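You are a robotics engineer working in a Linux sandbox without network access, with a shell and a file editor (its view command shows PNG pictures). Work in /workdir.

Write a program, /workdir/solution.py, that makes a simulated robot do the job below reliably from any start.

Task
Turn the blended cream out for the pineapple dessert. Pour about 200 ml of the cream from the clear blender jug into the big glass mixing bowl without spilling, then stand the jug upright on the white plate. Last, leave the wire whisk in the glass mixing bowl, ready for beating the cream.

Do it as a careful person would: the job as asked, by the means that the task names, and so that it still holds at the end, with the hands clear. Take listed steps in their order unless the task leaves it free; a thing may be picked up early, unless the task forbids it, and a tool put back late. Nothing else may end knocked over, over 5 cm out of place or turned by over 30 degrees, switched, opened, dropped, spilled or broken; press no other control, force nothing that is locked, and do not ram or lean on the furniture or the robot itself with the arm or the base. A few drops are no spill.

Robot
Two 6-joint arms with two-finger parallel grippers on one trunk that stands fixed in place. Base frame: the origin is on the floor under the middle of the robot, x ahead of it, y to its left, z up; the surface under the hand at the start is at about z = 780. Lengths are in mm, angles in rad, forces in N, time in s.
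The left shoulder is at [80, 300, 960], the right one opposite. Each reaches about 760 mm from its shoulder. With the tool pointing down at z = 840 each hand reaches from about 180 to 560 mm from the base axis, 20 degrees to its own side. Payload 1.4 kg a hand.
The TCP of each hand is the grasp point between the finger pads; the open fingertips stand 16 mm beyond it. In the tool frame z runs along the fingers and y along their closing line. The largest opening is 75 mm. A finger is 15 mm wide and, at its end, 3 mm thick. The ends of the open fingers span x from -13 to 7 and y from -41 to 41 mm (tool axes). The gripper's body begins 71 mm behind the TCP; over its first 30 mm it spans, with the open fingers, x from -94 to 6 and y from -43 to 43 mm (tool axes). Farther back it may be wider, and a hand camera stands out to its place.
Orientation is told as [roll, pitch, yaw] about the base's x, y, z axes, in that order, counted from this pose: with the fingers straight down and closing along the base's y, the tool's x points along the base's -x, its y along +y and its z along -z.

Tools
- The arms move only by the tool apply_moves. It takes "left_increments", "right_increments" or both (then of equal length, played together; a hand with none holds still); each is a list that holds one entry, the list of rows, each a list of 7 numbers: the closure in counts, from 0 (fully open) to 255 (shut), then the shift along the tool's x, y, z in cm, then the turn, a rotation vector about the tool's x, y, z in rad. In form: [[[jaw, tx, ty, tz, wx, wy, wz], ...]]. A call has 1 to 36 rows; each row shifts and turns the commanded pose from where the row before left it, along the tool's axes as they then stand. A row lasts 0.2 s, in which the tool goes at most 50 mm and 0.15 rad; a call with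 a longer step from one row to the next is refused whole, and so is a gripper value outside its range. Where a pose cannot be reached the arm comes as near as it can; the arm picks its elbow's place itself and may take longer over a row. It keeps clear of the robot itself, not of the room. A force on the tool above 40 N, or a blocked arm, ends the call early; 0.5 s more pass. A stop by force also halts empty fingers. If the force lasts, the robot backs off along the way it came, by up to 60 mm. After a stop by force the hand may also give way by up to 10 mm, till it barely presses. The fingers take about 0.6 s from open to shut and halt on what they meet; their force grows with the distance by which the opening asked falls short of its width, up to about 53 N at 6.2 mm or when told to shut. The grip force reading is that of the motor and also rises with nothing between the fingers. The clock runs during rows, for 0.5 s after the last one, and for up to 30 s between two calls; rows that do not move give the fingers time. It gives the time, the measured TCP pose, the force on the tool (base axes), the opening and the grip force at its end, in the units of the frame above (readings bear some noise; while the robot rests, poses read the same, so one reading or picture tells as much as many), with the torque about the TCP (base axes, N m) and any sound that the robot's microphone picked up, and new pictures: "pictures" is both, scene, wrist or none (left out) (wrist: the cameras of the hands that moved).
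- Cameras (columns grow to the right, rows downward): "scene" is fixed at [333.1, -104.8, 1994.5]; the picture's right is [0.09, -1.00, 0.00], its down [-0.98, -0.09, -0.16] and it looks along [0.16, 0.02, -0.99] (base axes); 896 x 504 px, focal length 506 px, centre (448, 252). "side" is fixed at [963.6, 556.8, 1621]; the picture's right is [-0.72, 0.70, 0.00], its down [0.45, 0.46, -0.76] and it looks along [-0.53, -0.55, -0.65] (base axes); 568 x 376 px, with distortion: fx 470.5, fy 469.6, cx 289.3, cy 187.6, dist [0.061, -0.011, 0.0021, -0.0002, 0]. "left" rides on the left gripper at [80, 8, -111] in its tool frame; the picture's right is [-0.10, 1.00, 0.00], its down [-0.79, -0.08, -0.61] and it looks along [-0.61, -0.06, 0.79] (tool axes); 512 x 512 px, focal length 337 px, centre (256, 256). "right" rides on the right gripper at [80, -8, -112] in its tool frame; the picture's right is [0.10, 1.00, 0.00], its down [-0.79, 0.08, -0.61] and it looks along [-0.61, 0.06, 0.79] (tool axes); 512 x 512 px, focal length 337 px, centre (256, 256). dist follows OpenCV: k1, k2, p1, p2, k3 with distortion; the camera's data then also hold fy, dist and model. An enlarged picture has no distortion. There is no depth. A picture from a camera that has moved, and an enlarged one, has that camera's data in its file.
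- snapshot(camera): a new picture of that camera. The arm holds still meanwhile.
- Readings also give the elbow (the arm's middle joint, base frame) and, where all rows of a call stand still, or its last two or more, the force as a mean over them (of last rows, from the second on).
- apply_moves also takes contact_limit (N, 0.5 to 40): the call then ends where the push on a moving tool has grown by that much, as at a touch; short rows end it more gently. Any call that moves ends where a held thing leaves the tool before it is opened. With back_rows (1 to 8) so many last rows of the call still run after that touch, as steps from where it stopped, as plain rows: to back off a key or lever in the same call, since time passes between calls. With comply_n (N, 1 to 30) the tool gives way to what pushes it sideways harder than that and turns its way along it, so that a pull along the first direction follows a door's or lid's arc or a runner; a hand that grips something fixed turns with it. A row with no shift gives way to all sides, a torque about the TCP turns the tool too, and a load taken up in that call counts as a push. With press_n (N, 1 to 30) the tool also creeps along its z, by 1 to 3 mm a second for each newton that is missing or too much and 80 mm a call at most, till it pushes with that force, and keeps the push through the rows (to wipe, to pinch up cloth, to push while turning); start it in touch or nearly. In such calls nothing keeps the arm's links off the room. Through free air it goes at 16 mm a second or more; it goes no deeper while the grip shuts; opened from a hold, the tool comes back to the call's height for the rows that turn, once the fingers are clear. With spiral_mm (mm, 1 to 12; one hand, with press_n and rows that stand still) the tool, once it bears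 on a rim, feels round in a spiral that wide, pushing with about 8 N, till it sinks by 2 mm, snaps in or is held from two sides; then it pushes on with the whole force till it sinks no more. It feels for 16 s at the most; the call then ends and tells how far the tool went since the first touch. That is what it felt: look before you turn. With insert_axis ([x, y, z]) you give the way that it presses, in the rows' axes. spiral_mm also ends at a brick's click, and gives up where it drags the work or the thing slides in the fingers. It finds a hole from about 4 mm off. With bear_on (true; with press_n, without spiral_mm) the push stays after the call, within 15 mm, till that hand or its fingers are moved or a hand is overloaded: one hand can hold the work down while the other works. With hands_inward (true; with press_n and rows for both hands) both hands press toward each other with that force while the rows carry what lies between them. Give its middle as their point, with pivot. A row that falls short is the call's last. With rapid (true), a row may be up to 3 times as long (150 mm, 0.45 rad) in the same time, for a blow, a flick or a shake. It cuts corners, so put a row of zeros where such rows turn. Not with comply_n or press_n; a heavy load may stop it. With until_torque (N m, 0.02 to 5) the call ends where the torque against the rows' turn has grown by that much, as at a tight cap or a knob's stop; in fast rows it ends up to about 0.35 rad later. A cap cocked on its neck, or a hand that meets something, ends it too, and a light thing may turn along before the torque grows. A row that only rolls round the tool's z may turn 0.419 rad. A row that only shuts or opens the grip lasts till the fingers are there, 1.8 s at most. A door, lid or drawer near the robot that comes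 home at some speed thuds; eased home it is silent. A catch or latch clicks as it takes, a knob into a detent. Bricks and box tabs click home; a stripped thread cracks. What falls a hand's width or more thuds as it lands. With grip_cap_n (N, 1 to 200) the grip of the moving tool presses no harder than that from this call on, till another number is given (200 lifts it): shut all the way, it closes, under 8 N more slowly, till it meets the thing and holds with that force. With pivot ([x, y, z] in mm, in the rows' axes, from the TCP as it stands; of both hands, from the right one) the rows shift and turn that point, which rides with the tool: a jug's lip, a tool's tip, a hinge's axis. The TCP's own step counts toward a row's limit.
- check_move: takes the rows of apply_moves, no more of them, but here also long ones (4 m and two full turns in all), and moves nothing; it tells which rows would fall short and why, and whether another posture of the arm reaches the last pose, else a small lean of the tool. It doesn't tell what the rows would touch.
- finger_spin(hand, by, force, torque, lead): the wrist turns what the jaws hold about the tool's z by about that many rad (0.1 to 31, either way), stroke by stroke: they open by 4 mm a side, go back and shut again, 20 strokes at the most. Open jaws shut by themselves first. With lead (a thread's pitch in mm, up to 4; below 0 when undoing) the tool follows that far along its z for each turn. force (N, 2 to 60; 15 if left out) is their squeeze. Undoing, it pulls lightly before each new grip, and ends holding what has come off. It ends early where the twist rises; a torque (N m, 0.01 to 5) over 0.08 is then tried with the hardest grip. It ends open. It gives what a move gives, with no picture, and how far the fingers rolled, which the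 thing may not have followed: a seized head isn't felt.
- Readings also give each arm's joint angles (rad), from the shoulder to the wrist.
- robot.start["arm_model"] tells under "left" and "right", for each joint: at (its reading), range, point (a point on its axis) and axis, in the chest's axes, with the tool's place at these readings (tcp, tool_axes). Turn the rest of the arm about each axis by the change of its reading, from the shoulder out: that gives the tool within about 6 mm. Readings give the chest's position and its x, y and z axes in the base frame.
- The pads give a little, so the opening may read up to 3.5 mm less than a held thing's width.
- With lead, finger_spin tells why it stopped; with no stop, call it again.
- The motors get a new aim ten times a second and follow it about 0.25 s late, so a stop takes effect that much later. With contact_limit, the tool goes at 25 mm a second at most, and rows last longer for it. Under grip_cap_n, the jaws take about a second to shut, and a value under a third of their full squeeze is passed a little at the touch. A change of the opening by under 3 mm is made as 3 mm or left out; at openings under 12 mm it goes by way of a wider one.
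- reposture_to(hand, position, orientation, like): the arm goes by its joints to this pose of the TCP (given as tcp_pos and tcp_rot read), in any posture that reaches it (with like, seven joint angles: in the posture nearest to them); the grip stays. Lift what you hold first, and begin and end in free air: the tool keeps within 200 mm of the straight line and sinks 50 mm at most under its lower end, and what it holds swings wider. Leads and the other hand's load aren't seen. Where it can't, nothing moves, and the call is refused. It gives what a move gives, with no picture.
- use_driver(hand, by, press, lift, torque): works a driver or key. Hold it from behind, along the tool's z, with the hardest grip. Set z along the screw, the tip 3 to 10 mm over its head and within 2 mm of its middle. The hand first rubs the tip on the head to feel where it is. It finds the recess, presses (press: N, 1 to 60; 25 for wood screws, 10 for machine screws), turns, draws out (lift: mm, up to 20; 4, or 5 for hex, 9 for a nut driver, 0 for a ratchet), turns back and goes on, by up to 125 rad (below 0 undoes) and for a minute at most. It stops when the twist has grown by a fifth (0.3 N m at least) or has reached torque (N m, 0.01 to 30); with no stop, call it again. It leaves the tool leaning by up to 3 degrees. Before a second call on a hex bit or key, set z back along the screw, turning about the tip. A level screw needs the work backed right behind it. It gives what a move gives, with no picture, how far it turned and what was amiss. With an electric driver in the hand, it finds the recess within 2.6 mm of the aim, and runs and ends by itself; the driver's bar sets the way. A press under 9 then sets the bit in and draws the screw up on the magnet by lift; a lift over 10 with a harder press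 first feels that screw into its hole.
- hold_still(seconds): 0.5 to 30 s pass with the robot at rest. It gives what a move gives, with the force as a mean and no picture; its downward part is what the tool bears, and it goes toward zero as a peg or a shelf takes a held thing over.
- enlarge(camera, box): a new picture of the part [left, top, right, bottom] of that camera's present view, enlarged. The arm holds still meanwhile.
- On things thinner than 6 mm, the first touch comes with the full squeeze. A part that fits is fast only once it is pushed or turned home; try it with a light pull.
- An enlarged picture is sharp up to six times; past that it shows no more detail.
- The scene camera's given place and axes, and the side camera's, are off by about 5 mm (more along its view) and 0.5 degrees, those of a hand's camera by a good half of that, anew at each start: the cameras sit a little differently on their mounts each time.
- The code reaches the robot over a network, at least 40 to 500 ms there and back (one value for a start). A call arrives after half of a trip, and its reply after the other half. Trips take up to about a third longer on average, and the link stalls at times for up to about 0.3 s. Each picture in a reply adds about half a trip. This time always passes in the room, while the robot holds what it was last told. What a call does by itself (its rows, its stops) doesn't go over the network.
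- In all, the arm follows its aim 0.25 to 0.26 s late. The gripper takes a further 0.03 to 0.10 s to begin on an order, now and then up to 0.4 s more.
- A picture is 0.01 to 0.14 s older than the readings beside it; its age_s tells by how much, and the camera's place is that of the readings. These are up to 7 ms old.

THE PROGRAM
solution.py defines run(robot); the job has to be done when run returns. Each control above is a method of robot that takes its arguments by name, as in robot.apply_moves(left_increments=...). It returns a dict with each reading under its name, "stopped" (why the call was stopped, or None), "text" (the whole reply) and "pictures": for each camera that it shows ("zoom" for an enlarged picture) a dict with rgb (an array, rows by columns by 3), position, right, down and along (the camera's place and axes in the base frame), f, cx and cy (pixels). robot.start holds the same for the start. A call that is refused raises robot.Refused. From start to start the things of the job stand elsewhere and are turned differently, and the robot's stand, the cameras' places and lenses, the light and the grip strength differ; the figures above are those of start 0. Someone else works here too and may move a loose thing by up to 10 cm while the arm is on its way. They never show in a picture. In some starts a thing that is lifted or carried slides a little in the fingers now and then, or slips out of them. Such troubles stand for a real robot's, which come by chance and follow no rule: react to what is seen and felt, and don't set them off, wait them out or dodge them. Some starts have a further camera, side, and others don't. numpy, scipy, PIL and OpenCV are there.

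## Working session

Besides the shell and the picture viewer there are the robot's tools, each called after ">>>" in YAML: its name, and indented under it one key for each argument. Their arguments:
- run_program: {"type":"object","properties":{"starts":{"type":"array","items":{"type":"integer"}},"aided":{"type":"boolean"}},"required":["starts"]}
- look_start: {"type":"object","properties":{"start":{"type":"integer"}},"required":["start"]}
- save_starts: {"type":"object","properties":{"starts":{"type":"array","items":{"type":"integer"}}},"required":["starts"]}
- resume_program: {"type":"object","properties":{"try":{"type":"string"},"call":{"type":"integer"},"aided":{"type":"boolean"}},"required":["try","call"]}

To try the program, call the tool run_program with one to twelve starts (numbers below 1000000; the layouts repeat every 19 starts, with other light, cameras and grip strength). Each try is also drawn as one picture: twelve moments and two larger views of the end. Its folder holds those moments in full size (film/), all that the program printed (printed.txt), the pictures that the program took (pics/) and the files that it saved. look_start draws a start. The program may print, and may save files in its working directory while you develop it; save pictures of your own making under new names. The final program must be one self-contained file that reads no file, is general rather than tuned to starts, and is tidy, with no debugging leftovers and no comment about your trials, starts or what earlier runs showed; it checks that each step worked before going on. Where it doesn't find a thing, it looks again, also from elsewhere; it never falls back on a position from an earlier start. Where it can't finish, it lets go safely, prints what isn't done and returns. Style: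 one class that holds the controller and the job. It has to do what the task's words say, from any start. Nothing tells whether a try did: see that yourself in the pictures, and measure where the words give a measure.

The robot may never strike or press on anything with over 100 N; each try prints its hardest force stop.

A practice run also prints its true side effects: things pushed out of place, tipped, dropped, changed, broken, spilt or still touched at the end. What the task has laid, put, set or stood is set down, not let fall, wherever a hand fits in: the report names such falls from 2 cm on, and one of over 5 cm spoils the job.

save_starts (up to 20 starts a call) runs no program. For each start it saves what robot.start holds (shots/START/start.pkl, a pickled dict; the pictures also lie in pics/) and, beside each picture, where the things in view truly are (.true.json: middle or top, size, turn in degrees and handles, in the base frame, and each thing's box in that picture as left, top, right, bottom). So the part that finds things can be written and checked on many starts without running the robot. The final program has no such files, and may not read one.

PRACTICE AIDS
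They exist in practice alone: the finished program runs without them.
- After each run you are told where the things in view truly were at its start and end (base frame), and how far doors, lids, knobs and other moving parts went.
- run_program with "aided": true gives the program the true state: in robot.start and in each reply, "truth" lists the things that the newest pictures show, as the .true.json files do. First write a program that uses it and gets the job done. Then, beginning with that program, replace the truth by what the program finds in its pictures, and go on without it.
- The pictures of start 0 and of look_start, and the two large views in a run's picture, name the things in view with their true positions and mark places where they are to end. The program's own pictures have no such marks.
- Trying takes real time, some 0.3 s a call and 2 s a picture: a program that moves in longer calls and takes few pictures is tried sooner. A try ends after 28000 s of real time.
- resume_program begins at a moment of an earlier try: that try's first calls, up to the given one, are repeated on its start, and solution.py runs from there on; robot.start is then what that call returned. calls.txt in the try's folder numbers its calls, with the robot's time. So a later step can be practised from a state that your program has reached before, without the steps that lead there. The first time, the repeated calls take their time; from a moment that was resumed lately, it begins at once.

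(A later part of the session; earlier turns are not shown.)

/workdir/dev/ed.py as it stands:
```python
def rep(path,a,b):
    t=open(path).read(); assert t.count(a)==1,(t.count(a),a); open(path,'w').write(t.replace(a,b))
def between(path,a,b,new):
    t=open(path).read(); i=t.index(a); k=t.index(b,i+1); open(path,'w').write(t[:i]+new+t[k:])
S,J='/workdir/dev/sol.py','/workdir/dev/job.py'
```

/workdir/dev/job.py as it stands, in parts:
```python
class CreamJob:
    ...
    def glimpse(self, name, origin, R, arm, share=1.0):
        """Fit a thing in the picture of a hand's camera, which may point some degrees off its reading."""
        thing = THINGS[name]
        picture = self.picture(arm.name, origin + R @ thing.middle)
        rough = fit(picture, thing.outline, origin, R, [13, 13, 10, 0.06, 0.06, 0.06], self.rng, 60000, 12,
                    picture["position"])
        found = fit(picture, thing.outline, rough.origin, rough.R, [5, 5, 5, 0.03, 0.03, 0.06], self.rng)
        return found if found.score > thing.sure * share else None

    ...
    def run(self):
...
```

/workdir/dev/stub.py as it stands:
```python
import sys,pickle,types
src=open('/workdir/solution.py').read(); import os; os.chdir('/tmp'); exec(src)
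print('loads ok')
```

```bash
cd /workdir/dev; sed -n 420,800p job.py; cat f3.py mk.sh dbg.py
```

```text
        self.play(arm, [self.joints(arm)] * 2, load=0.0)
        self.set_jaw(arm, AJAR)
        if np.linalg.norm(self.pose(arm)[0] - arm.command[0]) > 20:
            self.resync(arm)
        self.withdraw(arm, grip.approach[-2::-1])

    def take_jug(self, arm, grip):
        if not self.reach_for(arm, grip):
            self.view_jug()
            raise RuntimeError("the jug was not where the hand went for it")
        self.set_jaw(arm, SHUT)
        found = self.look("jug", *self.seen["jug"], [10, 10, 6, 0.01, 0.01, 0.06], share=0.7)
        if not found or abs(self.gap(arm) - grip.width) > 4.5:
            self.let_go(arm, grip)
            self.view_jug()
            raise RuntimeError("the fingers have missed the jug")
        arm.aim, arm.trim = self.joints(arm), np.zeros(6)
        self.hold = SimpleNamespace(arm=arm, nominal=grip, standing=True)
        self.tie(*self.resting("jug", found.origin, yaw_of(found.R)))
        self.hold.home = self.hold.pose

    def tie(self, origin, R):
        """Note where the held jug is while the arm aims as it does now."""
        hold = self.hold
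        p, axes = forward(hold.arm.side, hold.arm.aim)[:2]
        hold.grip = SimpleNamespace(point=hold.nominal.point, axes=R.T @ axes)
        hold.offset = p - origin - R @ hold.grip.point
        hold.origin, hold.R = origin, R
        hold.pose = np.r_[origin, yaw_of(R), tilt_of(R)]
        hold.arm.centre = hold.nominal.axes.T @ (JUG_CENTRE - hold.nominal.point)

    def move_jug(self, way, load=None):
        """Take the held jug through the poses of way."""
        hold = self.hold
        arm, axes = hold.arm, heading(way[:, 3], way[:, 4])
        path = self.hand_at(arm, hold.grip, way[:, :3] + hold.offset, axes)[0]
        load = np.broadcast_to(self.weight() if load is None else load, len(path))
        path += (arm.aim - self.hand_at(arm, hold.grip, hold.pose[:3] + hold.offset, heading(*hold.pose[3:]))[0]) \
            * (1 - np.linspace(0, 1, min(len(path), 4) + 1)[1:].take(range(len(path)), mode="clip"))[:, None]
        hold.pose, hold.origin, hold.R = way[-1], way[-1, :3], axes[-1]
        went = self.play(arm, path, load)
        if self.gap(arm) < hold.nominal.width / 2:
            self.let_go(arm, hold.nominal)
            raise RuntimeError("the jug has slipped out of the fingers")
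        if not went:
            p, axes = forward(arm.side, arm.aim)[:2]
            R = axes @ hold.grip.axes.T
            self.tie(p - hold.offset - R @ hold.grip.point, R)
            raise RuntimeError("the arm with the jug was stopped")

    def carry(self, goal, land=False):
        """Take the held jug to goal; with land, let what is under it take its weight there."""
        hold = self.hold
        way = self.route(hold.arm, hold.grip, hold.pose, goal)
        shares = np.ones(len(way))
        if hold.standing:
            way, shares = np.vstack([[hold.pose] * 3, way]), np.r_[0.3, 0.6, 0.85, shares]
        if land:
            way, shares = np.vstack([way, [way[-1]] * 6]), np.r_[shares, 1 - ease(5), 0]
        hold.standing = land
        self.move_jug(way, shares * self.weight())

    def see_held(self, tie=True):
        """See where the held jug has really got to."""
        hold = self.hold
        for spread, tries in (([12, 12, 14, 0.06, 0.06, 0.06], 8000), ([30, 30, 30, 0.2, 0.2, 0.2], 60000)):
            found = self.look("jug", hold.origin, hold.R, spread, tries=tries, share=0.7)
            if found:
                if tie:
                    self.tie(found.origin, found.R)
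                return found
        return None

    def set_down(self, goal, onto=None):
        """Stand the jug under the pose goal and let go; where the arm can hover there, line it up first."""
        hold = self.hold
        if self.bearing_ease(hold.arm, hold.grip, goal[:3], heading(goal[3])) > -0.2:
            self.carry(goal)
            for _ in range(4):
                if not self.see_held() or (np.linalg.norm(hold.pose[:2] - goal[:2]) < 4 and hold.R[2, 2] > np.cos(0.03)):
                    break
                goal = np.r_[goal[:3], hold.pose[3], 0]
                self.move_jug(hold.pose + (goal - hold.pose) * ease(5)[:, None])
            if onto:
                self.confirm(onto)
            rest = np.r_[goal[:2], goal[2] - HOVER - 3, hold.pose[3], 0]
            way = np.vstack([hold.pose + (rest - hold.pose) * ease(12)[:, None], [rest] * 7])
            self.move_jug(way, self.weight() * np.r_[np.ones(12), 1 - ease(6), 0])
        else:
            rest = goal - [0, 0, HOVER, 0, 0]
            self.carry(rest, land=True)
        self.seen["jug"] = np.r_[rest[:2], goal[2] - HOVER], heading(rest[3])
        self.let_go(hold.arm, hold.nominal)

    def choose_grip(self, goal_for, takers):
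        """Arm and grip for the standing jug: one that reaches the goal, else one that can pass the jug on."""
        origin, R = self.seen["jug"]
        start = np.r_[origin, yaw_of(R), 0]
        passing = partial(self.swapping_goal, takers=takers)
        for grips, aim in ((HANDLE_GRIPS, goal_for), (HANDLE_GRIPS, passing), (RIM_GRIPS, passing)):
            options = []
            for arm, grip in product(self.arms.values(), grips):
                handy = self.approach_ease(arm, grip, origin, R)
                goal = handy > 0 and aim(arm, grip, start)
                if goal:
                    strain = max(-self.bearing_ease(arm, grip, origin, R), 0)
                    options.append((min(handy, goal.merit) / (1 + strain), arm, grip))
            if options:
                return max(options, key=lambda option: option[0])[1:]
        raise RuntimeError("no hand can get at the jug")

    def fetch_jug(self, goal_for):
        """Get the jug into a hand that can take it to goal_for(arm, grip, start); returns that pose."""
        for _ in range(8):
            hold = self.hold
            if not hold:
                for name in ("jug", "bowl", "plate"):
                    self.locate(name)
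                with suppress(RuntimeError):
                    self.locate("whisk")
            elif any(hold.nominal is grip for grip in HANDLE_GRIPS):
                goal = goal_for(hold.arm, hold.nominal, hold.pose)
                if goal:
                    return goal.pose
            takers = [taker for taker in product(self.arms.values(), HANDLE_GRIPS) if goal_for(*taker)]
            if not takers:
                raise RuntimeError("no arm can bring the jug to where it is needed")
            if not hold:
                self.take_jug(*self.choose_grip(goal_for, takers))
                continue
            goal = self.swapping_goal(hold.arm, hold.nominal, hold.pose, takers)
            if not goal:
                self.put_back()
                raise RuntimeError("there is no place to pass the jug on")
            self.set_down(goal.pose)
        raise RuntimeError("the jug could not be taken by its handle")

    # ------------------------------------------------------------ pouring

    def tip(self, yaw, tilt, step):
        """Tilt the jug about its lip over the bowl, by about a step a row."""
        hold = self.hold
        goal = self.over_bowl(hold.pose[3] + wrap(yaw - hold.pose[3]), tilt)
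        shift = np.linalg.norm(lip_of(goal) - lip_of(hold.pose))
        n = int(1.5 * max(abs(tilt - hold.pose[4]) / step, shift / 8)) + 3
        load = self.weight()
        self.volume = min(self.volume, volume_kept(tilt))
        self.move_jug(hold.pose + (goal - hold.pose) * ease(n)[:, None], np.linspace(load, self.weight(), n))

    def watch_lip(self, yaw, tie):
        """The jug as it is seen over the bowl, and how far its lip is from where it belongs."""
        found = self.see_held(tie)
        if not found:
            self.tip(yaw, REST_TILT, 0.05)
            raise RuntimeError("the jug does not show over the bowl")
        return found, np.linalg.norm(found.origin + found.R @ LIP - lip_of(self.over_bowl(yaw, tilt_of(found.R))))

    def pour_to(self, yaw, tilt):
        """Tip the jug by small steps up to a tilt and let the cream run. Returns the tilt that was reached."""
        hold = self.hold
        resting = hold.pose
        onset = min(tilt_to_keep(self.volume), tilt) - 0.05
        for k in range(4):
            self.tip(yaw, onset - 0.02, 0.035)
            self.watch_lip(yaw, True)
            self.tip(yaw, onset, 0.02)
            found, astray = self.watch_lip(yaw, False)
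            if astray < 14:
                break
        try:
            self.confirm("bowl")
        except RuntimeError:
            self.move_jug(hold.pose + (resting - hold.pose) * ease(12)[:, None])
            raise
        for _ in range(15):
            missing = tilt - tilt_of(found.R)
            if missing < 0.004 or astray > 35:
                break
            self.tip(yaw, hold.pose[4] + np.clip(0.6 * missing, 0.006, 0.04), 0.008)
            found, astray = self.watch_lip(yaw, False)
        if astray < 35:
            self.reading = self.robot.hold_still(seconds=7)
        return tilt_of(found.R)

    def gauge(self, yaw, reached):
        """Tip the jug back and measure what is left; where the cream is out of sight, go by the tilt reached."""
        self.tip(yaw, REST_TILT, 0.05)
        self.reading = self.robot.hold_still(seconds=4)
        volume, plainness = self.measure_cream([self.watch_lip(yaw, True)[0]])
        return volume if plainness > 0.24 else volume_kept(reached)

    def pour_cream(self):
        """Pour in portions, each a little short of what is still wanted, and measure after each."""
        if self.keep is None:
            self.volume = self.measure_standing()
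            self.keep = max(self.volume - PORTION, 20)
            self.tilt = tilt_to_keep(self.keep) - 0.02
        goal = self.fetch_jug(self.pouring_goal)
        self.carry(goal)
        yaw = goal[3]
        self.watch_lip(yaw, True)
        for _ in range(5):
            self.confirm("bowl")
            reached = self.pour_to(yaw, self.tilt)
            self.volume = self.gauge(yaw, reached)
            if self.volume < self.keep + 8:
                return
            self.tilt = reached + min(tilt_to_keep(self.keep) - tilt_to_keep(self.volume), 0.05)
        raise RuntimeError("too little cream has come out")

    # ------------------------------------------------------------ the jug on the plate

    def on_plate(self):
        jug, plate = self.locate("jug"), self.locate("plate")
        return np.linalg.norm((jug.origin - plate.origin)[:2]) < 30

    def place_jug(self):
        if self.hold:
            self.locate("plate")
        if self.hold or not self.on_plate():
            self.set_down(self.fetch_jug(self.plate_goal), "plate")
            if not self.on_plate():
                raise RuntimeError("the jug does not stand in the middle of the plate")

    # ------------------------------------------------------------ the whisk

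    def bowl_goal(self, arm, grip):
        """Pose of the whisk with its wires on the bowl's floor and its handle on the rim that suits this grip best."""
        yaws, rolls = (a.ravel() for a in np.meshgrid(np.radians(np.arange(-180, 180, 10.0)), np.arange(-0.9, 1, 0.15)))
        axes = heading(yaws, 0.47) @ turn(np.multiply.outer(rolls, [1.0, 0, 0]))
        origins = self.seen["bowl"][0] + INSET * heading(yaws)[..., 0] + 42 * UP - 92 * axes[..., 0]
        around = self.posts("whisk", "bowl")
        rim = np.c_[self.seen["bowl"][0][:2] + circle(112, 0, 36)[1:, :2], np.tile([9, TABLE + BOWL_HEIGHT], (36, 1))]
        merit = np.minimum(self.approach_ease(arm, grip, origins, axes, around),
                           self.approach_ease(arm, grip, origins + 60 * UP, axes, around))
        origins, axes, merit = (a[merit > 0] for a in (origins, axes, merit))
        merit *= self.approach_ease(arm, grip, origins, axes, rim).clip(max=0.4) / (1 + np.abs((axes @ grip.axes)[:, 2, 1]))
        return (origins[merit.argmax()], axes[merit.argmax()]) if (merit > 0).any() else None

    def table_goal(self, arm, grip):
        """A free place on the table where this grip can leave the whisk for the other hand."""
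        x, y, yaws = (a.ravel() for a in np.meshgrid(np.arange(430, 600, 30.0), np.arange(-100, 110, 30.0),
                                                     np.radians(np.arange(-180, 180, 15.0))))
        origins, axes = np.c_[x, y, TABLE + WHISK_HEIGHT + 0 * x], heading(yaws, WHISK_SLOPE)
        balls = place(WHISK_BALLS, origins, axes)
        room = np.maximum(*gaps(balls, WHISK_BALLS[:, 3], self.posts("whisk"))).min((-1, -2))
        merit = np.min([(room - 15) / 25, (balls[..., 0].min(-1) - 400) / 25,
                        self.approach_ease(arm, grip, origins, axes)], 0)
        origins, axes, merit = (a[merit > 0] for a in (origins, axes, merit))
        other = next(other for other in self.arms.values() if other is not arm)
        handy = [self.approach_ease(other, g, origins, axes) for g in WHISK_GRIPS if self.bowl_goal(other, g)]
        merit = np.minimum(merit, np.max([0 * merit, *handy], 0))
        return (origins[merit.argmax()], axes[merit.argmax()]) if (merit > 0).any() else None

    def plan_whisk(self):
        """Arm, grip and the function that gives its goal: the bowl if it can be reached."""
        options = [(min(self.approach_ease(arm, grip, *self.seen["whisk"]), 0.7) * grip.liking
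                    * 0.7 ** sum(grip is used for used in self.tried), arm, grip)
                   for arm in self.arms.values() for grip in WHISK_GRIPS]
        options.sort(key=lambda option: -option[0])
        for goal_for in (self.bowl_goal, self.table_goal):
            for merit, arm, grip in options:
                if merit > 0 and goal_for(arm, grip):
                    return arm, grip, goal_for
        raise RuntimeError("no hand can get at the whisk")

    def carry_whisk(self, origin, R):
        """Bring the held whisk to hover over this pose."""
        arm, grip = self.hold.arm, self.hold.nominal
        carried = np.c_[(WHISK_BALLS[:, :3] - grip.point) @ grip.axes, WHISK_BALLS[:, 3]]
        arm.trim = np.zeros(6)
        if self.hold.standing:
            self.hold.standing = False
            p, axes = self.pose(arm)
            self.straight(arm, p - 35 * axes[:, 2] + 40 * UP, step=12)
        if self.gap(arm) > 12:
            self.travel(arm, self.hand_at(arm, grip, origin, R, 0, 110)[0], carried=carried)
        if self.gap(arm) <= 12:
            self.let_go(arm, grip)
            raise RuntimeError("the whisk has slipped out of the fingers")

    def lay_whisk(self, origin, R):
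        """Lower the hovering whisk into this pose and let go."""
        arm = self.hold.arm
        aim = origin + R @ self.hold.nominal.point
        self.straight(arm, aim + 55 * UP, step=12)
        self.trim(arm)
        for depth in (8, 20, 32):
            self.straight(arm, aim - depth * UP, step=5)
            if self.pose(arm)[0][2] > aim[2] - depth + 11:
                break
        self.let_go(arm, self.hold.nominal)

    def take_whisk(self):
        self.locate("whisk")
        arm, grip, goal_for = self.plan_whisk()
        self.tried.append(grip)
        if not self.reach_for(arm, grip):
            raise RuntimeError("the whisk has been moved")
        self.set_jaw(arm, SHUT)
        if not 14 < self.gap(arm) < 24:
            self.let_go(arm, grip)
            raise RuntimeError("the fingers have missed the whisk's handle")
        self.hold = SimpleNamespace(arm=arm, nominal=grip, goal_for=goal_for, standing=True,
                                    home=self.seen.pop("whisk"))

    def in_bowl(self):
        """Whether the whisk shows in the bowl, lying any way round."""
        middle, R = self.locate("bowl").origin + 84 * UP, heading(0.0, 0.47)
        if any(self.look("whisk", middle, R, [50, 50, 5, 0.06, 0.06, np.pi], camera, 60000, 1.55)
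               for camera in ("scene", "side") if camera in self.cameras):
            return True
        arm = self.arms["left" if middle[1] > 0 else "right"]
        self.overlook(arm, middle)
        found = self.look("whisk", middle, R, [70, 70, 15, 0.08, 0.08, np.pi], arm.name, 60000, 1.55)
        self.park(arm)
        return bool(found)

    def place_whisk(self):
        if not self.hold and "whisk" not in self.seen and self.in_bowl():
            return
        for _ in range(2):
            self.locate("bowl")
            if not self.hold:
                self.take_whisk()
            goal_for = self.hold.goal_for
            goal = goal_for(self.hold.arm, self.hold.nominal)
            if not goal:
                self.put_back()
                raise RuntimeError("the whisk cannot be brought to the bowl")
            self.carry_whisk(*goal)
            self.confirm("bowl")
            self.lay_whisk(*goal)
            if goal_for == self.bowl_goal:
                break
        if not self.in_bowl():
            raise RuntimeError("the whisk does not lie in the bowl")

    # ------------------------------------------------------------ the job

    def survey(self):
        """Take the hands out of the view and find the jug."""
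        for arm in self.arms.values():
            self.straight(arm, arm.command[0] + [-40, 0, 70], step=45, jaw=AJAR)
            self.play(arm, arm.aim + (PARKED - arm.aim) * ease(12)[:, None])
        self.back = max(self.back, self.locate("jug").origin[0] + 50)

    def put_back(self):
        """Return what is in a hand to where it was taken from."""
        hold = self.hold
        if hold and hold.standing:
            self.let_go(hold.arm, hold.nominal)
        elif hold and hold.nominal.thing == "jug":
            self.set_down(hold.home + [0, 0, HOVER, 0, 0])
        elif hold:
            self.carry_whisk(*hold.home)
            self.lay_whisk(*hold.home)

    def achieve(self, step):
        """Try a step until it has worked. Returns what went wrong last if it never does."""
        for _ in range(7):
            try:
                return step()
            except (RuntimeError, self.robot.Refused) as error:
                trouble = str(error)
        return trouble

    def run(self):
        steps = [(self.survey, "finding the jug"), (self.pour_cream, "pouring the cream"),
                 (self.place_jug, "standing the jug on the plate"), (self.place_whisk, "leaving the whisk in the bowl"),
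                 (self.place_jug, "checking that the jug still stands on the plate")]
        for k, (step, _) in enumerate(steps):
            trouble = self.achieve(step)
            if trouble:
                self.achieve(self.put_back)
                print(f"Stopped because {trouble}. Not done: {', '.join(title for _, title in steps[k:])}.")
                return
        print("The cream is poured, the jug stands on the plate and the whisk lies in the bowl.")
_ach=CreamJob.achieve
def achieve(self,step):
    r=_ach(self,step); checkpoint(self,step.__name__); return r
CreamJob.achieve=achieve
@guarded
def run(robot):
    j=begin(robot); j.run()
    if not j.hold:
        global PORTION; PORTION=0
        v=j.measure_standing(); log('FINAL keep',j.keep,'wedge',j.volume,'upright',v); print('poured', j.keep+200-v)
#!/bin/bash
cd /workdir/dev; cat sol.py job.py dbg.py "$@" > ../solution.py; python -c "import ast;ast.parse(open('/workdir/solution.py').read())"


# ======== development logging ========
import pickle, time, traceback, os
np.set_printoptions(linewidth=200, suppress=True, precision=1)
LOG = open('log.txt', 'w')
def log(*a):
    print(*a, file=LOG); LOG.flush()
class Counted:
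    def __init__(s, robot, n=0): s.r = robot; s.n = n; s.start = robot.start; s.Refused = robot.Refused; s.last = robot.start; s.truth = {}; s.note(robot.start)
    def note(s, r):
        t = r.get('truth')
        if t:
            for x in (t['things'] if isinstance(t, dict) else t): s.truth[x['name']] = x
    def __getattr__(s, k):
        f = getattr(s.r, k)
        def g(**kw):
            s.n += 1; r = f(**kw); s.last = r if 'time' in r else s.last; s.note(r)
            if r.get('stopped'): log('  !! call', s.n, 'stopped:', r['stopped'])
            for line in r.get('text', '').split('\n'):
                if 'sound' in line.lower() or 'hear' in line.lower() or 'short' in line.lower(): log('  ~~ call', s.n, line[:200])
            return r
        return g
NAMES = dict(jug='blender jug', bowl='glass mixing bowl', plate='side plate', whisk='whisk')
def fp(o, R): return '(%.0f %.0f %.0f y%.1f t%.1f s%.1f)' % (*o, np.degrees(yaw_of(R)), np.degrees(tilt_of(R)), np.degrees(np.arcsin(R[2, 1])))
def show(a):
    if isinstance(a, SimpleNamespace):
        if hasattr(a, 'side'): return a.name
        if hasattr(a, 'merit'): return show(a.pose) + ' m%.2f' % a.merit
        if hasattr(a, 'score'): return fp(a.origin, a.R) + ' %.3f' % a.score
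        if hasattr(a, 'point'):
            return next((f'{n}{k}' for n in ('HANDLE_GRIPS', 'RIM_GRIPS', 'WHISK_GRIPS') for k, g in enumerate(globals().get(n, [])) if g is a), 'grip')
    if isinstance(a, np.ndarray):
        if a.shape == (5,): return '[%.0f %.0f %.0f y%.1f t%.1f]' % (*a[:3], *np.degrees(a[3:]))
        if a.size > 6: return '<%s>' % 'x'.join(map(str, a.shape))
        return str(np.round(a, 2).tolist())
    if isinstance(a, (tuple, list)): return '(' + ', '.join(map(show, a)) + ')'
    if isinstance(a, (float, np.floating)): return '%.2f' % a
    if callable(a): return getattr(a, '__name__', 'fn')
    return str(a)[:60]
DEPTH = [0]
def traced(name):
    f = getattr(CreamJob, name, None)
    if f is None: return
    if isinstance(CreamJob.__dict__[name], staticmethod): f = (lambda f0: lambda self, *a, **k: f0(*a, **k))(f)
    def g(self, *a, **k):
        log('  ' * DEPTH[0] + f'[{self.robot.n}|{self.robot.last.get("time", 0):.0f}s] {name}', *map(show, a))
        DEPTH[0] += 1
        try: r = f(self, *a, **k)
        except RuntimeError as e:
            if DEPTH[0] == 1: log('  !! RAISED', e)
            raise
        finally: DEPTH[0] -= 1
        if r is not None: log('  ' * DEPTH[0] + f'  {name} ->', show(r))
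        return r
    g.__name__ = name
    setattr(CreamJob, name, g)
for _n in TRACE if 'TRACE' in globals() else ('search scan view_jug in_bowl gauge take_jug turn_jug set_down let_go carry fetch_jug reach_for pour_to pour_cream measure_cream plan_whisk measure_standing take_whisk put_back lay_whisk place_jug place_whisk recover give_up').split(): traced(_n)
_fit = fit
FITS = []
def fit(picture, outline, origin, R, spread, rng, tries=6000, keep=3, pivot=None):
    r = _fit(picture, outline, origin, R, spread, rng, tries, keep, pivot)
    name = next((n for n, t in THINGS.items() if t.outline is outline), '?')
    cam = 'wrist' if picture['position'][2] < 1500 and picture['position'][0] < 800 and picture['rgb'].shape[0] == picture['rgb'].shape[1] else 'fixed'
    d = R.T @ (r.origin - origin)
    log('  ' * DEPTH[0] + f'[{JOB[0].robot.n}] fit {name} f{picture["f"]:.0f}', show(r), 'd', np.round(d), np.round(np.degrees(turn_vector(R.T @ r.R)), 1))
    FITS.append((JOB[0].robot.n, name, origin, R, spread, r.origin, r.R, r.score, JOB[0].robot.truth.get(NAMES.get(name)), {k: picture[k] for k in ('f', 'cx', 'cy', 'position')})); pickle.dump(FITS, open('fits.pkl', 'wb'))
    return r
_play = CreamJob.play
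def play(self, arm, path, load=None, jaw=None):
    ok = _play(self, arm, path, load, jaw)
    if VERBOSE or not ok or arm.load or (self.pose(arm)[0][2] < 1000 and len(path) and arm.aim is not None):
        p, R = self.pose(arm); a, B = forward(arm.side, arm.aim)[:2]
        log('  ' * DEPTH[0] + f'[{self.robot.n}] {arm.name} at', np.round(p), 'err', np.round(p - a), np.round(np.degrees(turn_vector(R @ B.T)), 1), 'lag %.0f' % np.linalg.norm(p - arm.command[0]), 'gap', self.gap(arm), 'F', self.reading[arm.name + '_contact_force'])
    return ok
CreamJob.play = play
JOB = [None]; VERBOSE = False
def checkpoint(job, tag):
    d = {k: v for k, v in job.__dict__.items() if k not in ('robot',)}
    pickle.dump(d, open(f'ck_{tag}.pkl', 'wb')); log('CHECKPOINT', tag, 'call', job.robot.n)
def restore(robot, path):
    job = CreamJob.__new__(CreamJob); job.__dict__.update(pickle.load(open(path, 'rb'))); job.robot = Counted(robot); JOB[0] = job
    return job
def begin(robot):
    JOB[0] = CreamJob(Counted(robot)); return JOB[0]
def guarded(f):
    def run(robot):
        try: f(robot)
        except Exception: log(traceback.format_exc()); print('EXC')
    return run

_mc = CreamJob.measure_cream
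def measure_cream(self, jugs, up=None):
    jugs = list(jugs)
    if len(jugs) > 1: log('   each', [show(_mc(self, [j], up)) for j in jugs])
    return _mc(self, jugs, up)
CreamJob.measure_cream = measure_cream
```

```bash
cd /workdir/dev; python - <<'E'
from ed import *
rep(J,"""[13, 13, 10, 0.06, 0.06, 0.06], self.rng, 60000, 12,""","""[17, 17, 11, 0.06, 0.06, 0.09], self.rng, 80000, 14,""")
E
cat > fin.sh <<'E'
#!/bin/bash
cd /workdir/dev; (cat sol.py job.py; printf '\n\ndef run(robot):\n    CreamJob(robot).run()\n') > ../solution.py; python -c "import ast;ast.parse(open('/workdir/solution.py').read())"; awk 'length>120{print FILENAME": "FNR}' ../solution.py
E
chmod +x fin.sh; ./fin.sh; python stub.py | tail -2; ls /workdir; nproc
```

```text
../solution.py: 463
../solution.py: 540
../solution.py: 935
../solution.py: 1092
loads ok
dev
pics
runs
shots
solution.py
start0
2
```

```bash
cd /workdir/dev; ./mk.sh f3.py; python stub.py | tail -1; cp sol.py sol_033.py; cp job.py job_033.py
```

```text
loads ok
```

>>> run_program:
  starts: [23,30,32,39,40,41,47,48,50,52]
  aided: true

```text
start 23: the program ran to its end; ended at 346 s after 134 calls; force stops 0; side effects: none; picture: runs/033_start23/film.png
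truly, at the start (base frame, mm): blender jug middle [624.0, -20.0, 891.0], turned 76.0 degrees; glass mixing bowl middle [550.0, -405.0, 830.0], turned 15.0 degrees; side plate middle [482.0, 248.0, 790.0], turned -104.0 degrees; whisk middle [410.0, -80.0, 807.0], turned -90.0 degrees; filler cap middle [715.0, 450.0, 801.0], turned -70.0 degrees; blender lid middle [715.0, 450.0, 792.0], turned -70.0 degrees; drinking glass middle [758.0, -240.0, 826.0], turned -90.0 degrees; teaspoon middle [742.0, 174.0, 834.0], turned -75.0 degrees; small black cup middle [748.0, 145.0, 808.0], turned -90.0 degrees; blender speed dial middle [757.0, -41.0, 857.0], turned to 0.0 degrees (shut 0.0, open 135.0)
truly, at the end (base frame, mm): blender jug middle [481.0, 234.0, 897.0], turned 80.0 degrees; glass mixing bowl middle [550.0, -405.0, 830.0], turned 15.0 degrees; side plate middle [482.0, 248.0, 790.0], turned -104.0 degrees; whisk middle [579.0, -447.0, 870.0], turned 121.0 degrees
truly, parts that move: blender speed dial turns from 0 (shut) to 135 (open) degrees: 0 at the start, 0 to 0 on the way, 0 at the end; pulse button slides from 0 (shut) to 3 (open) mm: -0 at the start, -0 to -0 on the way, -0 at the end; jug safety pin slides from 0 (shut) to 5 (open) mm: -0 at the start, -0 to -0 on the way, -0 at the end
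The cream is poured, the jug stands on the plate and the whisk lies in the bowl.
poured 206.0

start 30: the program ran to its end; ended at 562 s after 208 calls; force stops 0; side effects: none; picture: runs/033_start30/film.png
truly, at the start (base frame, mm): blender jug middle [680.0, 70.0, 891.0], turned 175.0 degrees; glass mixing bowl middle [620.0, -170.0, 830.0], turned -90.0 degrees; side plate middle [494.0, 347.0, 790.0], turned -74.0 degrees; whisk middle [460.0, 20.0, 807.0], turned -90.0 degrees; teaspoon middle [792.0, 274.0, 834.0], turned -75.0 degrees; small black cup middle [798.0, 245.0, 808.0], turned -90.0 degrees; drinking glass middle [808.0, -140.0, 826.0], turned -90.0 degrees; filler cap middle [765.0, 550.0, 801.0], turned -70.0 degrees
truly, at the end (base frame, mm): blender jug middle [500.0, 331.0, 897.0], turned 105.0 degrees; glass mixing bowl middle [620.0, -170.0, 830.0], turned -90.0 degrees; side plate middle [494.0, 347.0, 790.0], turned -74.0 degrees; whisk middle [631.0, -222.0, 866.0], turned 104.0 degrees
truly, parts that move: blender speed dial turns from 0 (shut) to 135 (open) degrees: 0 at the start, 0 to 0 on the way, 0 at the end; pulse button slides from 0 (shut) to 3 (open) mm: -0 at the start, -0 to -0 on the way, -0 at the end; jug safety pin slides from 0 (shut) to 5 (open) mm: -0 at the start, -0 to -0 on the way, -0 at the end
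The cream is poured, the jug stands on the plate and the whisk lies in the bowl.
poured 207.0

start 32: the program ran to its end; ended at 431 s after 153 calls; force stops 0; side effects: none; picture: runs/033_start32/film.png
truly, at the start (base frame, mm): blender jug middle [654.0, 23.0, 891.0], turned 95.0 degrees; glass mixing bowl middle [585.0, -241.0, 830.0], turned -87.0 degrees; side plate middle [442.0, 204.0, 790.0], turned 179.0 degrees; whisk middle [401.0, -120.0, 807.0], turned -92.0 degrees; teaspoon middle [742.0, 224.0, 834.0], turned -75.0 degrees; small black cup middle [748.0, 195.0, 808.0], turned -90.0 degrees; drinking glass middle [758.0, -190.0, 826.0], turned -90.0 degrees; filler cap middle [715.0, 500.0, 801.0], turned -70.0 degrees; blender lid middle [715.0, 500.0, 792.0], turned -70.0 degrees
truly, at the end (base frame, mm): blender jug middle [463.0, 201.0, 897.0], turned 172.0 degrees; glass mixing bowl middle [585.0, -241.0, 830.0], turned -87.0 degrees; side plate middle [442.0, 204.0, 790.0], turned 179.0 degrees; whisk middle [583.0, -293.0, 867.0], turned 84.0 degrees
truly, parts that move: blender speed dial turns from 0 (shut) to 135 (open) degrees: 0 at the start, 0 to 0 on the way, 0 at the end; jug safety pin slides from 0 (shut) to 5 (open) mm: -0 at the start, -0 to -0 on the way, -0 at the end
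The cream is poured, the jug stands on the plate and the whisk lies in the bowl.
poured 199.0

start 39: the program ran to its end; ended at 348 s after 138 calls; force stops 0; side effects: none; picture: runs/033_start39/film.png
truly, at the start (base frame, mm): blender jug middle [624.0, -42.0, 891.0], turned -5.0 degrees; glass mixing bowl middle [563.0, -398.0, 830.0], turned -176.0 degrees; side plate middle [494.0, 236.0, 790.0], turned -89.0 degrees; whisk middle [446.0, -65.0, 807.0], turned 89.0 degrees; filler cap middle [765.0, 450.0, 801.0], turned -70.0 degrees; blender lid middle [765.0, 450.0, 792.0], turned -70.0 degrees; drinking glass middle [808.0, -240.0, 826.0], turned -90.0 degrees; teaspoon middle [792.0, 174.0, 834.0], turned -75.0 degrees; small black cup middle [798.0, 145.0, 808.0], turned -90.0 degrees
truly, at the end (base frame, mm): blender jug middle [475.0, 229.0, 897.0], turned 19.0 degrees; glass mixing bowl middle [563.0, -398.0, 830.0], turned -176.0 degrees; side plate middle [494.0, 236.0, 790.0], turned -89.0 degrees; whisk middle [530.0, -439.0, 867.0], turned 54.0 degrees
truly, parts that move: blender speed dial turns from 0 (shut) to 135 (open) degrees: 0 at the start, 0 to 0 on the way, 0 at the end; pulse button slides from 0 (shut) to 3 (open) mm: -0 at the start, -0 to -0 on the way, -0 at the end
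The cream is poured, the jug stands on the plate and the whisk lies in the bowl.
poured 196.0

start 40: the program ran to its end; ended at 499 s after 204 calls; force stops 0; side effects: none; picture: runs/033_start40/film.png
truly, at the start (base frame, mm): blender jug middle [688.0, -39.0, 891.0], turned 9.0 degrees; glass mixing bowl middle [620.0, -270.0, 830.0], turned -90.0 degrees; side plate middle [570.0, 210.0, 790.0], turned -90.0 degrees; whisk middle [460.0, -80.0, 807.0], turned -90.0 degrees; filler cap middle [765.0, 450.0, 801.0], turned -70.0 degrees; blender lid middle [765.0, 450.0, 792.0], turned -70.0 degrees; drinking glass middle [808.0, -240.0, 826.0], turned -90.0 degrees; teaspoon middle [792.0, 174.0, 834.0], turned -75.0 degrees; small black cup middle [798.0, 145.0, 808.0], turned -90.0 degrees
truly, at the end (base frame, mm): blender jug middle [575.0, 194.0, 897.0], turned 99.0 degrees; glass mixing bowl middle [620.0, -270.0, 830.0], turned -90.0 degrees; side plate middle [570.0, 210.0, 790.0], turned -90.0 degrees; whisk middle [629.0, -221.0, 871.0], turned -95.0 degrees
truly, parts that move: blender speed dial turns from 0 (shut) to 135 (open) degrees: 0 at the start, 0 to 0 on the way, 0 at the end
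The cream is poured, the jug stands on the plate and the whisk lies in the bowl.
poured 209.0

start 41: the program ran to its end; ended at 453 s after 190 calls; force stops 0; side effects: none; picture: runs/033_start41/film.png
truly, at the start (base frame, mm): blender jug middle [618.0, -21.0, 891.0], turned -1.0 degrees; glass mixing bowl middle [627.0, -265.0, 830.0], turned -2.0 degrees; side plate middle [533.0, 309.0, 790.0], turned -178.0 degrees; whisk middle [441.0, -139.0, 807.0], turned -98.0 degrees; filler cap middle [765.0, 450.0, 801.0], turned -70.0 degrees; blender lid middle [765.0, 450.0, 792.0], turned -70.0 degrees; drinking glass middle [808.0, -240.0, 826.0], turned -90.0 degrees; teaspoon middle [792.0, 174.0, 834.0], turned -75.0 degrees; small black cup middle [798.0, 145.0, 808.0], turned -90.0 degrees
truly, at the end (base frame, mm): blender jug middle [541.0, 292.0, 897.0], turned 105.0 degrees; glass mixing bowl middle [627.0, -265.0, 830.0], turned -2.0 degrees; side plate middle [533.0, 309.0, 790.0], turned -178.0 degrees; whisk middle [622.0, -318.0, 866.0], turned 86.0 degrees
truly, parts that move: blender speed dial turns from 0 (shut) to 135 (open) degrees: 0 at the start, 0 to 0 on the way, 0 at the end; pulse button slides from 0 (shut) to 3 (open) mm: -0 at the start, -0 to -0 on the way, -0 at the end
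The cream is poured, the jug stands on the plate and the whisk lies in the bowl.
poured 198.0

start 47: the program ran to its end; ended at 462 s after 186 calls; force stops 0; side effects: none; picture: runs/033_start47/film.png
truly, at the start (base frame, mm): blender jug middle [676.0, -22.0, 891.0], turned 100.0 degrees; glass mixing bowl middle [608.0, -345.0, 830.0], turned 85.0 degrees; side plate middle [518.0, 316.0, 790.0], turned 180.0 degrees; whisk middle [483.0, 53.0, 807.0], turned -106.0 degrees; teaspoon middle [792.0, 224.0, 834.0], turned -75.0 degrees; small black cup middle [798.0, 195.0, 808.0], turned -90.0 degrees; filler cap middle [765.0, 500.0, 801.0], turned -70.0 degrees; blender lid middle [765.0, 500.0, 792.0], turned -70.0 degrees; drinking glass middle [808.0, -190.0, 826.0], turned -90.0 degrees
truly, at the end (base frame, mm): blender jug middle [525.0, 301.0, 897.0], turned 103.0 degrees; glass mixing bowl middle [608.0, -345.0, 830.0], turned 85.0 degrees; side plate middle [518.0, 316.0, 790.0], turned 180.0 degrees; whisk middle [622.0, -392.0, 870.0], turned 105.0 degrees
truly, parts that move: blender speed dial turns from 0 (shut) to 135 (open) degrees: 0 at the start, 0 to 0 on the way, 0 at the end; jug safety pin slides from 0 (shut) to 5 (open) mm: -0 at the start, -0 to -0 on the way, -0 at the end; pulse button slides from 0 (shut) to 3 (open) mm: -0 at the start, -0 to -0 on the way, -0 at the end
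The cream is poured, the jug stands on the plate and the whisk lies in the bowl.
poured 208.0

start 48: the program ran to its end; ended at 680 s after 265 calls; force stops 0; side effects: none; picture: runs/033_start48/film.png
truly, at the start (base frame, mm): blender jug middle [609.0, 102.0, 891.0], turned -100.0 degrees; glass mixing bowl middle [570.0, -170.0, 830.0], turned -90.0 degrees; side plate middle [459.0, 363.0, 790.0], turned -168.0 degrees; whisk middle [392.0, -41.0, 807.0], turned -90.0 degrees; teaspoon middle [742.0, 274.0, 834.0], turned -75.0 degrees; small black cup middle [748.0, 245.0, 808.0], turned -90.0 degrees; drinking glass middle [758.0, -140.0, 826.0], turned -90.0 degrees; filler cap middle [715.0, 550.0, 801.0], turned -70.0 degrees; blender lid middle [715.0, 550.0, 792.0], turned -70.0 degrees; blender speed dial middle [757.0, 59.0, 857.0], turned to 0.0 degrees (shut 0.0, open 135.0); pulse button middle [763.0, 54.0, 818.0], slid to -0.0 (shut 0.0, open 3.0)
truly, at the end (base frame, mm): blender jug middle [631.0, 107.0, 891.0], turned -124.0 degrees; glass mixing bowl middle [570.0, -170.0, 830.0], turned -90.0 degrees; side plate middle [459.0, 363.0, 790.0], turned -168.0 degrees; whisk middle [392.0, -41.0, 807.0], turned -90.0 degrees
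truly, parts that move: blender speed dial turns from 0 (shut) to 135 (open) degrees: 0 at the start, 0 to 0 on the way, 0 at the end; pulse button slides from 0 (shut) to 3 (open) mm: -0 at the start, -0 to -0 on the way, -0 at the end; jug safety pin slides from 0 (shut) to 5 (open) mm: -0 at the start, -0 to -0 on the way, -0 at the end
Stopped because the fingers have missed the jug. Not done: pouring the cream, standing the jug on the plate, leaving the whisk in the bowl, checking that the jug still stands on the plate.
poured -1.0

start 50: the program ran to its end; ended at 421 s after 162 calls; force stops 0; side effects: none; picture: runs/033_start50/film.png
truly, at the start (base frame, mm): blender jug middle [644.0, 4.0, 891.0], turned -48.0 degrees; glass mixing bowl middle [632.0, -338.0, 830.0], turned -93.0 degrees; side plate middle [588.0, 282.0, 790.0], turned -88.0 degrees; whisk middle [460.0, -30.0, 807.0], turned -90.0 degrees; teaspoon middle [792.0, 224.0, 834.0], turned -75.0 degrees; small black cup middle [798.0, 195.0, 808.0], turned -90.0 degrees; filler cap middle [765.0, 500.0, 801.0], turned -70.0 degrees; blender lid middle [765.0, 500.0, 792.0], turned -70.0 degrees; drinking glass middle [808.0, -190.0, 826.0], turned -90.0 degrees
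truly, at the end (base frame, mm): blender jug middle [603.0, 305.0, 897.0], turned -119.0 degrees; glass mixing bowl middle [632.0, -338.0, 830.0], turned -93.0 degrees; side plate middle [588.0, 282.0, 790.0], turned -88.0 degrees; whisk middle [651.0, -388.0, 866.0], turned 107.0 degrees
truly, parts that move: blender speed dial turns from 0 (shut) to 135 (open) degrees: 0 at the start, 0 to 0 on the way, 0 at the end; pulse button slides from 0 (shut) to 3 (open) mm: -0 at the start, -0 to -0 on the way, -0 at the end
The cream is poured, the jug stands on the plate and the whisk lies in the bowl.
poured 200.0

start 52: the program ran to its end; ended at 144 s after 63 calls; force stops 0; side effects: none; picture: runs/033_start52/film.png
truly, at the start (base frame, mm): blender jug middle [751.0, 30.0, 891.0], turned 95.0 degrees; glass mixing bowl middle [670.0, -220.0, 830.0], turned -90.0 degrees; side plate middle [556.0, 293.0, 790.0], turned -174.0 degrees; whisk middle [488.0, -55.0, 807.0], turned 99.0 degrees
truly, at the end (base frame, mm): blender jug middle [751.0, 30.0, 891.0], turned 95.0 degrees; glass mixing bowl middle [670.0, -220.0, 830.0], turned -90.0 degrees; side plate middle [556.0, 293.0, 790.0], turned -174.0 degrees; whisk middle [488.0, -55.0, 807.0], turned 99.0 degrees
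Stopped because no hand can get at the jug. Not done: pouring the cream, standing the jug on the plate, leaving the whisk in the bowl, checking that the jug still stands on the plate.
poured 3.0
```

```bash
cd /workdir/runs; head -70 033_start48/log.txt | cut -c1-170; echo ======; head -24 033_start52/log.txt | cut -c1-170
```

```text
[1] left at [356. 301. 951.] err [-2.  0. -4.] [0.1 0.8 0.1] lag 5 gap 40.0 F [0.5, 0.5, -1.6]
[3] right at [ 357. -300.  950.] err [-1. -0. -5.] [ 0.1  0.7 -0. ] lag 5 gap 40.0 F [4.8, 0.3, -0.1]
[4|10s] search jug
  [4|10s] scan jug scene [620, 20] 220 280
    [5] fit jug f1014 (619 82 783 y-100.6 t-0.2 s0.3) 0.389 d [-1. 62.  3.] [   0.    -0.4 -100.6]
    scan -> (619 82 783 y-100.6 t-0.2 s0.3) 0.389
  [6] fit jug f2154 (616 85 784 y-100.3 t-0.1 s0.5) 0.434 d [-2. -3.  4.] [ 0.5 -0.1  0.2]
  search -> (616 85 784 y-100.3 t-0.1 s0.5) 0.434
CHECKPOINT survey call 6
[6|10s] pour_cream
  [6|10s] measure_standing
    [6|10s] view_jug
      [7] fit jug f2141 (615 85 785 y-100.4 t-0.2 s0.5) 0.438 d [-0. -1.  5.] [ 0.5 -0.2 -0.1]
      [9] fit jug f337 (627 100 790 y-97.0 t1.1 s2.1) 0.299 d [-16.  10.  10.] [2.1 1.1 3.4]
      [9] fit jug f337 (627 100 790 y-97.0 t1.1 s2.2) 0.302 d [-0.  0.  0.] [0.1 0.  0. ]
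      [11] fit jug f847 (625 102 790 y-97.5 t1.7 s2.1) 0.424 d [-2. -2.  0.] [-0.   0.5 -0.5]
      [14] fit jug f337 (617 95 801 y-101.6 t2.9 s0.3) 0.313 d [-10.   0.  21.] [ 0.4  2.9 -1.2]
      [14] fit jug f337 (616 94 801 y-101.7 t2.9 s0.3) 0.316 d [ 0. -0.  0.] [ 0. -0. -0.]
      [16] fit jug f939 (617 95 801 y-102.3 t2.8 s0.2) 0.438 d [-1.  0. -1.] [-0.1 -0.  -0.6]
      [17] fit jug f2141 (615 85 785 y-100.4 t-0.3 s0.5) 0.443 d [ 0. -0.  0.] [ 0. -0.  0.]
      [17] fit jug f847 (626 102 790 y-97.6 t1.7 s2.1) 0.428 d [-0.  0. -0.] [-0.   0.  -0.1]
      [17] fit jug f939 (617 95 801 y-102.3 t2.8 s0.2) 0.439 d [ 0.  0. -0.] [ 0. -0.  0.]
      view_jug -> ((615 85 785 y-100.4 t-0.3 s0.5) 0.443, (626 102 790 y-97.6 t1.7 s2.1) 0.428, (617 95 801 y-102.3 t2.8 s0.2) 0.439)
    [17|46s] measure_cream ((615 85 785 y-100.4 t-0.3 s0.5) 0.443) [0.0, 0.0, 1.0]
      measure_cream -> (255.00, 0.46)
    [17|46s] measure_cream ((626 102 790 y-97.6 t1.7 s2.1) 0.428) [0.0, 0.0, 1.0]
      measure_cream -> (255.00, 0.52)
    [17|46s] measure_cream ((617 95 801 y-102.3 t2.8 s0.2) 0.439) [0.0, 0.0, 1.0]
      measure_cream -> (261.00, 0.47)
   each ['(255.00, 0.46)', '(255.00, 0.52)', '(261.00, 0.47)']
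    [17|46s] measure_cream ((615 85 785 y-100.4 t-0.3 s0.5) 0.443, (626 102 790 y-97.6 t1.7 s2.1) 0.428, (617 95 801 y-102.3 t2.8 s0.2) 0.439) [0.0, 0.0, 1.0]
      measure_cream -> (258.00, 1.43)
    measure_standing -> 258.00
  [17|46s] fetch_jug pouring_goal
    [18] fit jug f2154 (614 86 785 y-100.3 t-0.1 s0.5) 0.443 d [-0. -0.  5.] [ 0.5 -0.1  0.1]
    [18|46s] search bowl
      [19|52s] scan bowl right [590, -260] 200 280
        [20] fit bowl f337 (591 -166 788 y0.0 t-1.1 s1.4) 0.323 d [ 1. 94.  8.] [ 1.4 -1.1 -0. ]
        scan -> (591 -166 788 y0.0 t-1.1 s1.4) 0.323
      [22] fit bowl f2705 (581 -169 781 y0.0 t0.7 s0.2) 0.251 d [-9. -2.  1.] [0.2 0.7 0. ]
      search -> (581 -169 781 y0.0 t0.7 s0.2) 0.251
    [22|58s] search plate
      [22|58s] scan plate scene [540, 280] 210 260
        [23] fit plate f1054 (460 372 786 y0.0 t-0.3 s-0.3) 0.752 d [-80.  92.   6.] [-0.3 -0.3  0. ]
        scan -> (460 372 786 y0.0 t-0.3 s-0.3) 0.752
      [24] fit plate f2266 (461 372 786 y-0.0 t-0.4 s-0.5) 0.741 d [ 1. -0.  6.] [-0.5 -0.4 -0. ]
      search -> (461 372 786 y-0.0 t-0.4 s-0.5) 0.741
    [24|58s] search whisk
      [25|68s] scan whisk right [460, -20] 150 260
        [26] fit whisk f337 (402 -28 807 y-92.7 t-3.3 s-0.3) 0.508 d [-58.  -8.  12.] [ -6.3   0.9 -92.5]
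        scan -> (402 -28 807 y-92.7 t-3.3 s-0.3) 0.508
      [28] fit whisk f1876 (407 -39 799 y-86.2 t-4.0 s0.1) 0.151 d [11.  6. -1.] [0.5 0.2 6.5]
      search -> (402 -28 807 y-92.7 t-3.3 s-0.3) 0.508
    [28|74s] take_jug left HANDLE_GRIPS0
      [28|74s] reach_for left HANDLE_GRIPS0
        [30] fit jug f2154 (616 85 784 y-100.3 t-0.1 s0.5) 0.426 d [1. 2. 4.] [ 0.5 -0.1 -0. ]
        [31] left at [564. 210. 992.] err [1. 1. 7.] [-0.  -0.5  0.1] lag 7 gap 40.0 F [-0.4, -0.7, 3.1]
        [32] fit near jug f337 (613 76 792 y-99.6 t-0.7 s1.6) 0.312 d [10.  1. 12.] [ 1.6 -0.7  0.7]
        [32] fit near jug f337 (613 76 792 y-99.5 t-0.7 s1.6) 0.313 d [ 0. -0. -0.] [-0.  -0.   0.1]
        [33] left at [576. 197. 966.] err [-3.  1.  0.] [ 0.5  0.6 -0.3] lag 3 gap 40.0 F [-3.6, 0.4, 1.1]
        [34] fit near jug f337 (613 74 793 y-99.3 t-0.5 s1.7) 0.257 d [2. 0. 1.] [0.1 0.2 0.2]
        [35] left at [597. 192. 953.] err [-0.  2.  1.] [ 0.   0.3 -0.3] lag 4 gap 40.0 F [-3.4, 1.2, 2.1]
        [36] left at [640. 183. 942.] err [ 1. -0.  3.] [-0.4 -1.3  0.6] lag 5 gap 39.8 F [-8.3, 2.8, 2.4]
        reach_for -> True
      [37] left at [640. 180. 943.] err [ 1. -4.  4.] [-2.1 -1.4  0.3] lag 6 gap 15.4 F [-3.5, 0.7, 1.5]
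      [38] fit jug f2154 (621 83 783 y-100.0 t0.9 s0.6) 0.081 d [2. 7. 3.] [0.6 0.9 0.4]
      [38|103s] let_go left HANDLE_GRIPS0
        [39] left at [640. 179. 942.] err [ 1. -0. -1.] [-0.8 -0.1  0.5] lag 2 gap 15.4 F [-4.1, 2.4, 1.1]
        [40] left at [641. 181. 942.] err [ 1.  1. -1.] [-0.9 -0.1  0.9] lag 4 gap 39.4 F [-3.1, 1.8, 1.6]
        [41] left at [600. 188. 948.] err [ 1.  2. -7.] [-0.1  1.2  0.3] lag 7 gap 39.4 F [3.6, -1.3, -1.3]
======
[1] left at [360. 302. 951.] err [ 0. -0. -4.] [-0.   0.7  0.1] lag 4 gap 40.0 F [2.4, -0.7, -1.3]
[3] right at [ 358. -297.  949.] err [-0.  0. -5.] [-0.   0.9  0.1] lag 5 gap 40.0 F [2.1, 0.8, -1.5]
[4|10s] search jug
  [4|10s] scan jug scene [620, 20] 220 280
    [5] fit jug f643 (752 62 772 y94.9 t-0.2 s-0.1) 0.421 d [132.  42.  -8.] [ 0.1 -0.2 94.9]
    scan -> (752 62 772 y94.9 t-0.2 s-0.1) 0.421
  [6] fit jug f1300 (752 61 772 y95.2 t-0.2 s-0.2) 0.485 d [-1. -0. -8.] [-0.2 -0.2  0.3]
  search -> (752 61 772 y95.2 t-0.2 s-0.2) 0.485
CHECKPOINT survey call 6
[6|10s] pour_cream
  [6|10s] measure_standing
    [6|10s] view_jug
      [7] fit jug f1294 (753 59 771 y95.0 t-0.1 s-0.3) 0.491 d [-2. -0. -9.] [-0.3 -0.1 -0.3]
      [9] fit jug f337 (784 56 824 y93.0 t-1.5 s-4.8) 0.231 d [ -6. -30.  44.] [-4.8 -1.5 -1.9]
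      [9] fit jug f337 (783 57 824 y93.0 t-1.6 s-4.8) 0.238 d [0. 0. 0.] [ 0. -0. -0.]
      [11] fit jug f1022 (786 56 823 y94.1 t-1.7 s-5.4) 0.442 d [-0. -3. -1.] [-0.6 -0.3  1.1]
      [14] fit jug f337 (757 63 792 y98.1 t-0.2 s-1.4) 0.297 d [ 4. -4. 12.] [-1.4 -0.2  3.1]
      [14] fit jug f337 (758 62 792 y98.7 t0.3 s-1.5) 0.297 d [-1. -1.  0.] [-0.1  0.5  0.6]
      [16] fit jug f1047 (761 66 789 y98.1 t0.2 s-1.5) 0.461 d [ 3. -4. -2.] [ 0.  -0.1 -0.7]
      [17] fit jug f1294 (753 59 771 y95.0 t-0.1 s-0.3) 0.498 d [-0. -0. -0.] [-0.  0.  2.]
      [17] fit jug f1022 (786 56 824 y94.8 t-1.7 s-5.5) 0.449 d [0. 0. 0.] [-0.  -0.   2.7]
      [17] fit jug f1047 (760 65 789 y97.5 t0.2 s-1.4) 0.465 d [-0.  0.  0.] [0.1 0.  1.5]
      view_jug -> ((753 59 771 y95.0 t-0.1 s-0.3) 0.498, (786 56 824 y94.8 t-1.7 s-5.5) 0.449, (760 65 789 y97.5 t0.2 s-1.4) 0.465)
    [17|47s] measure_cream ((753 59 771 y95.0 t-0.1 s-0.3) 0.498) [0.0, 0.0, 1.0]
```

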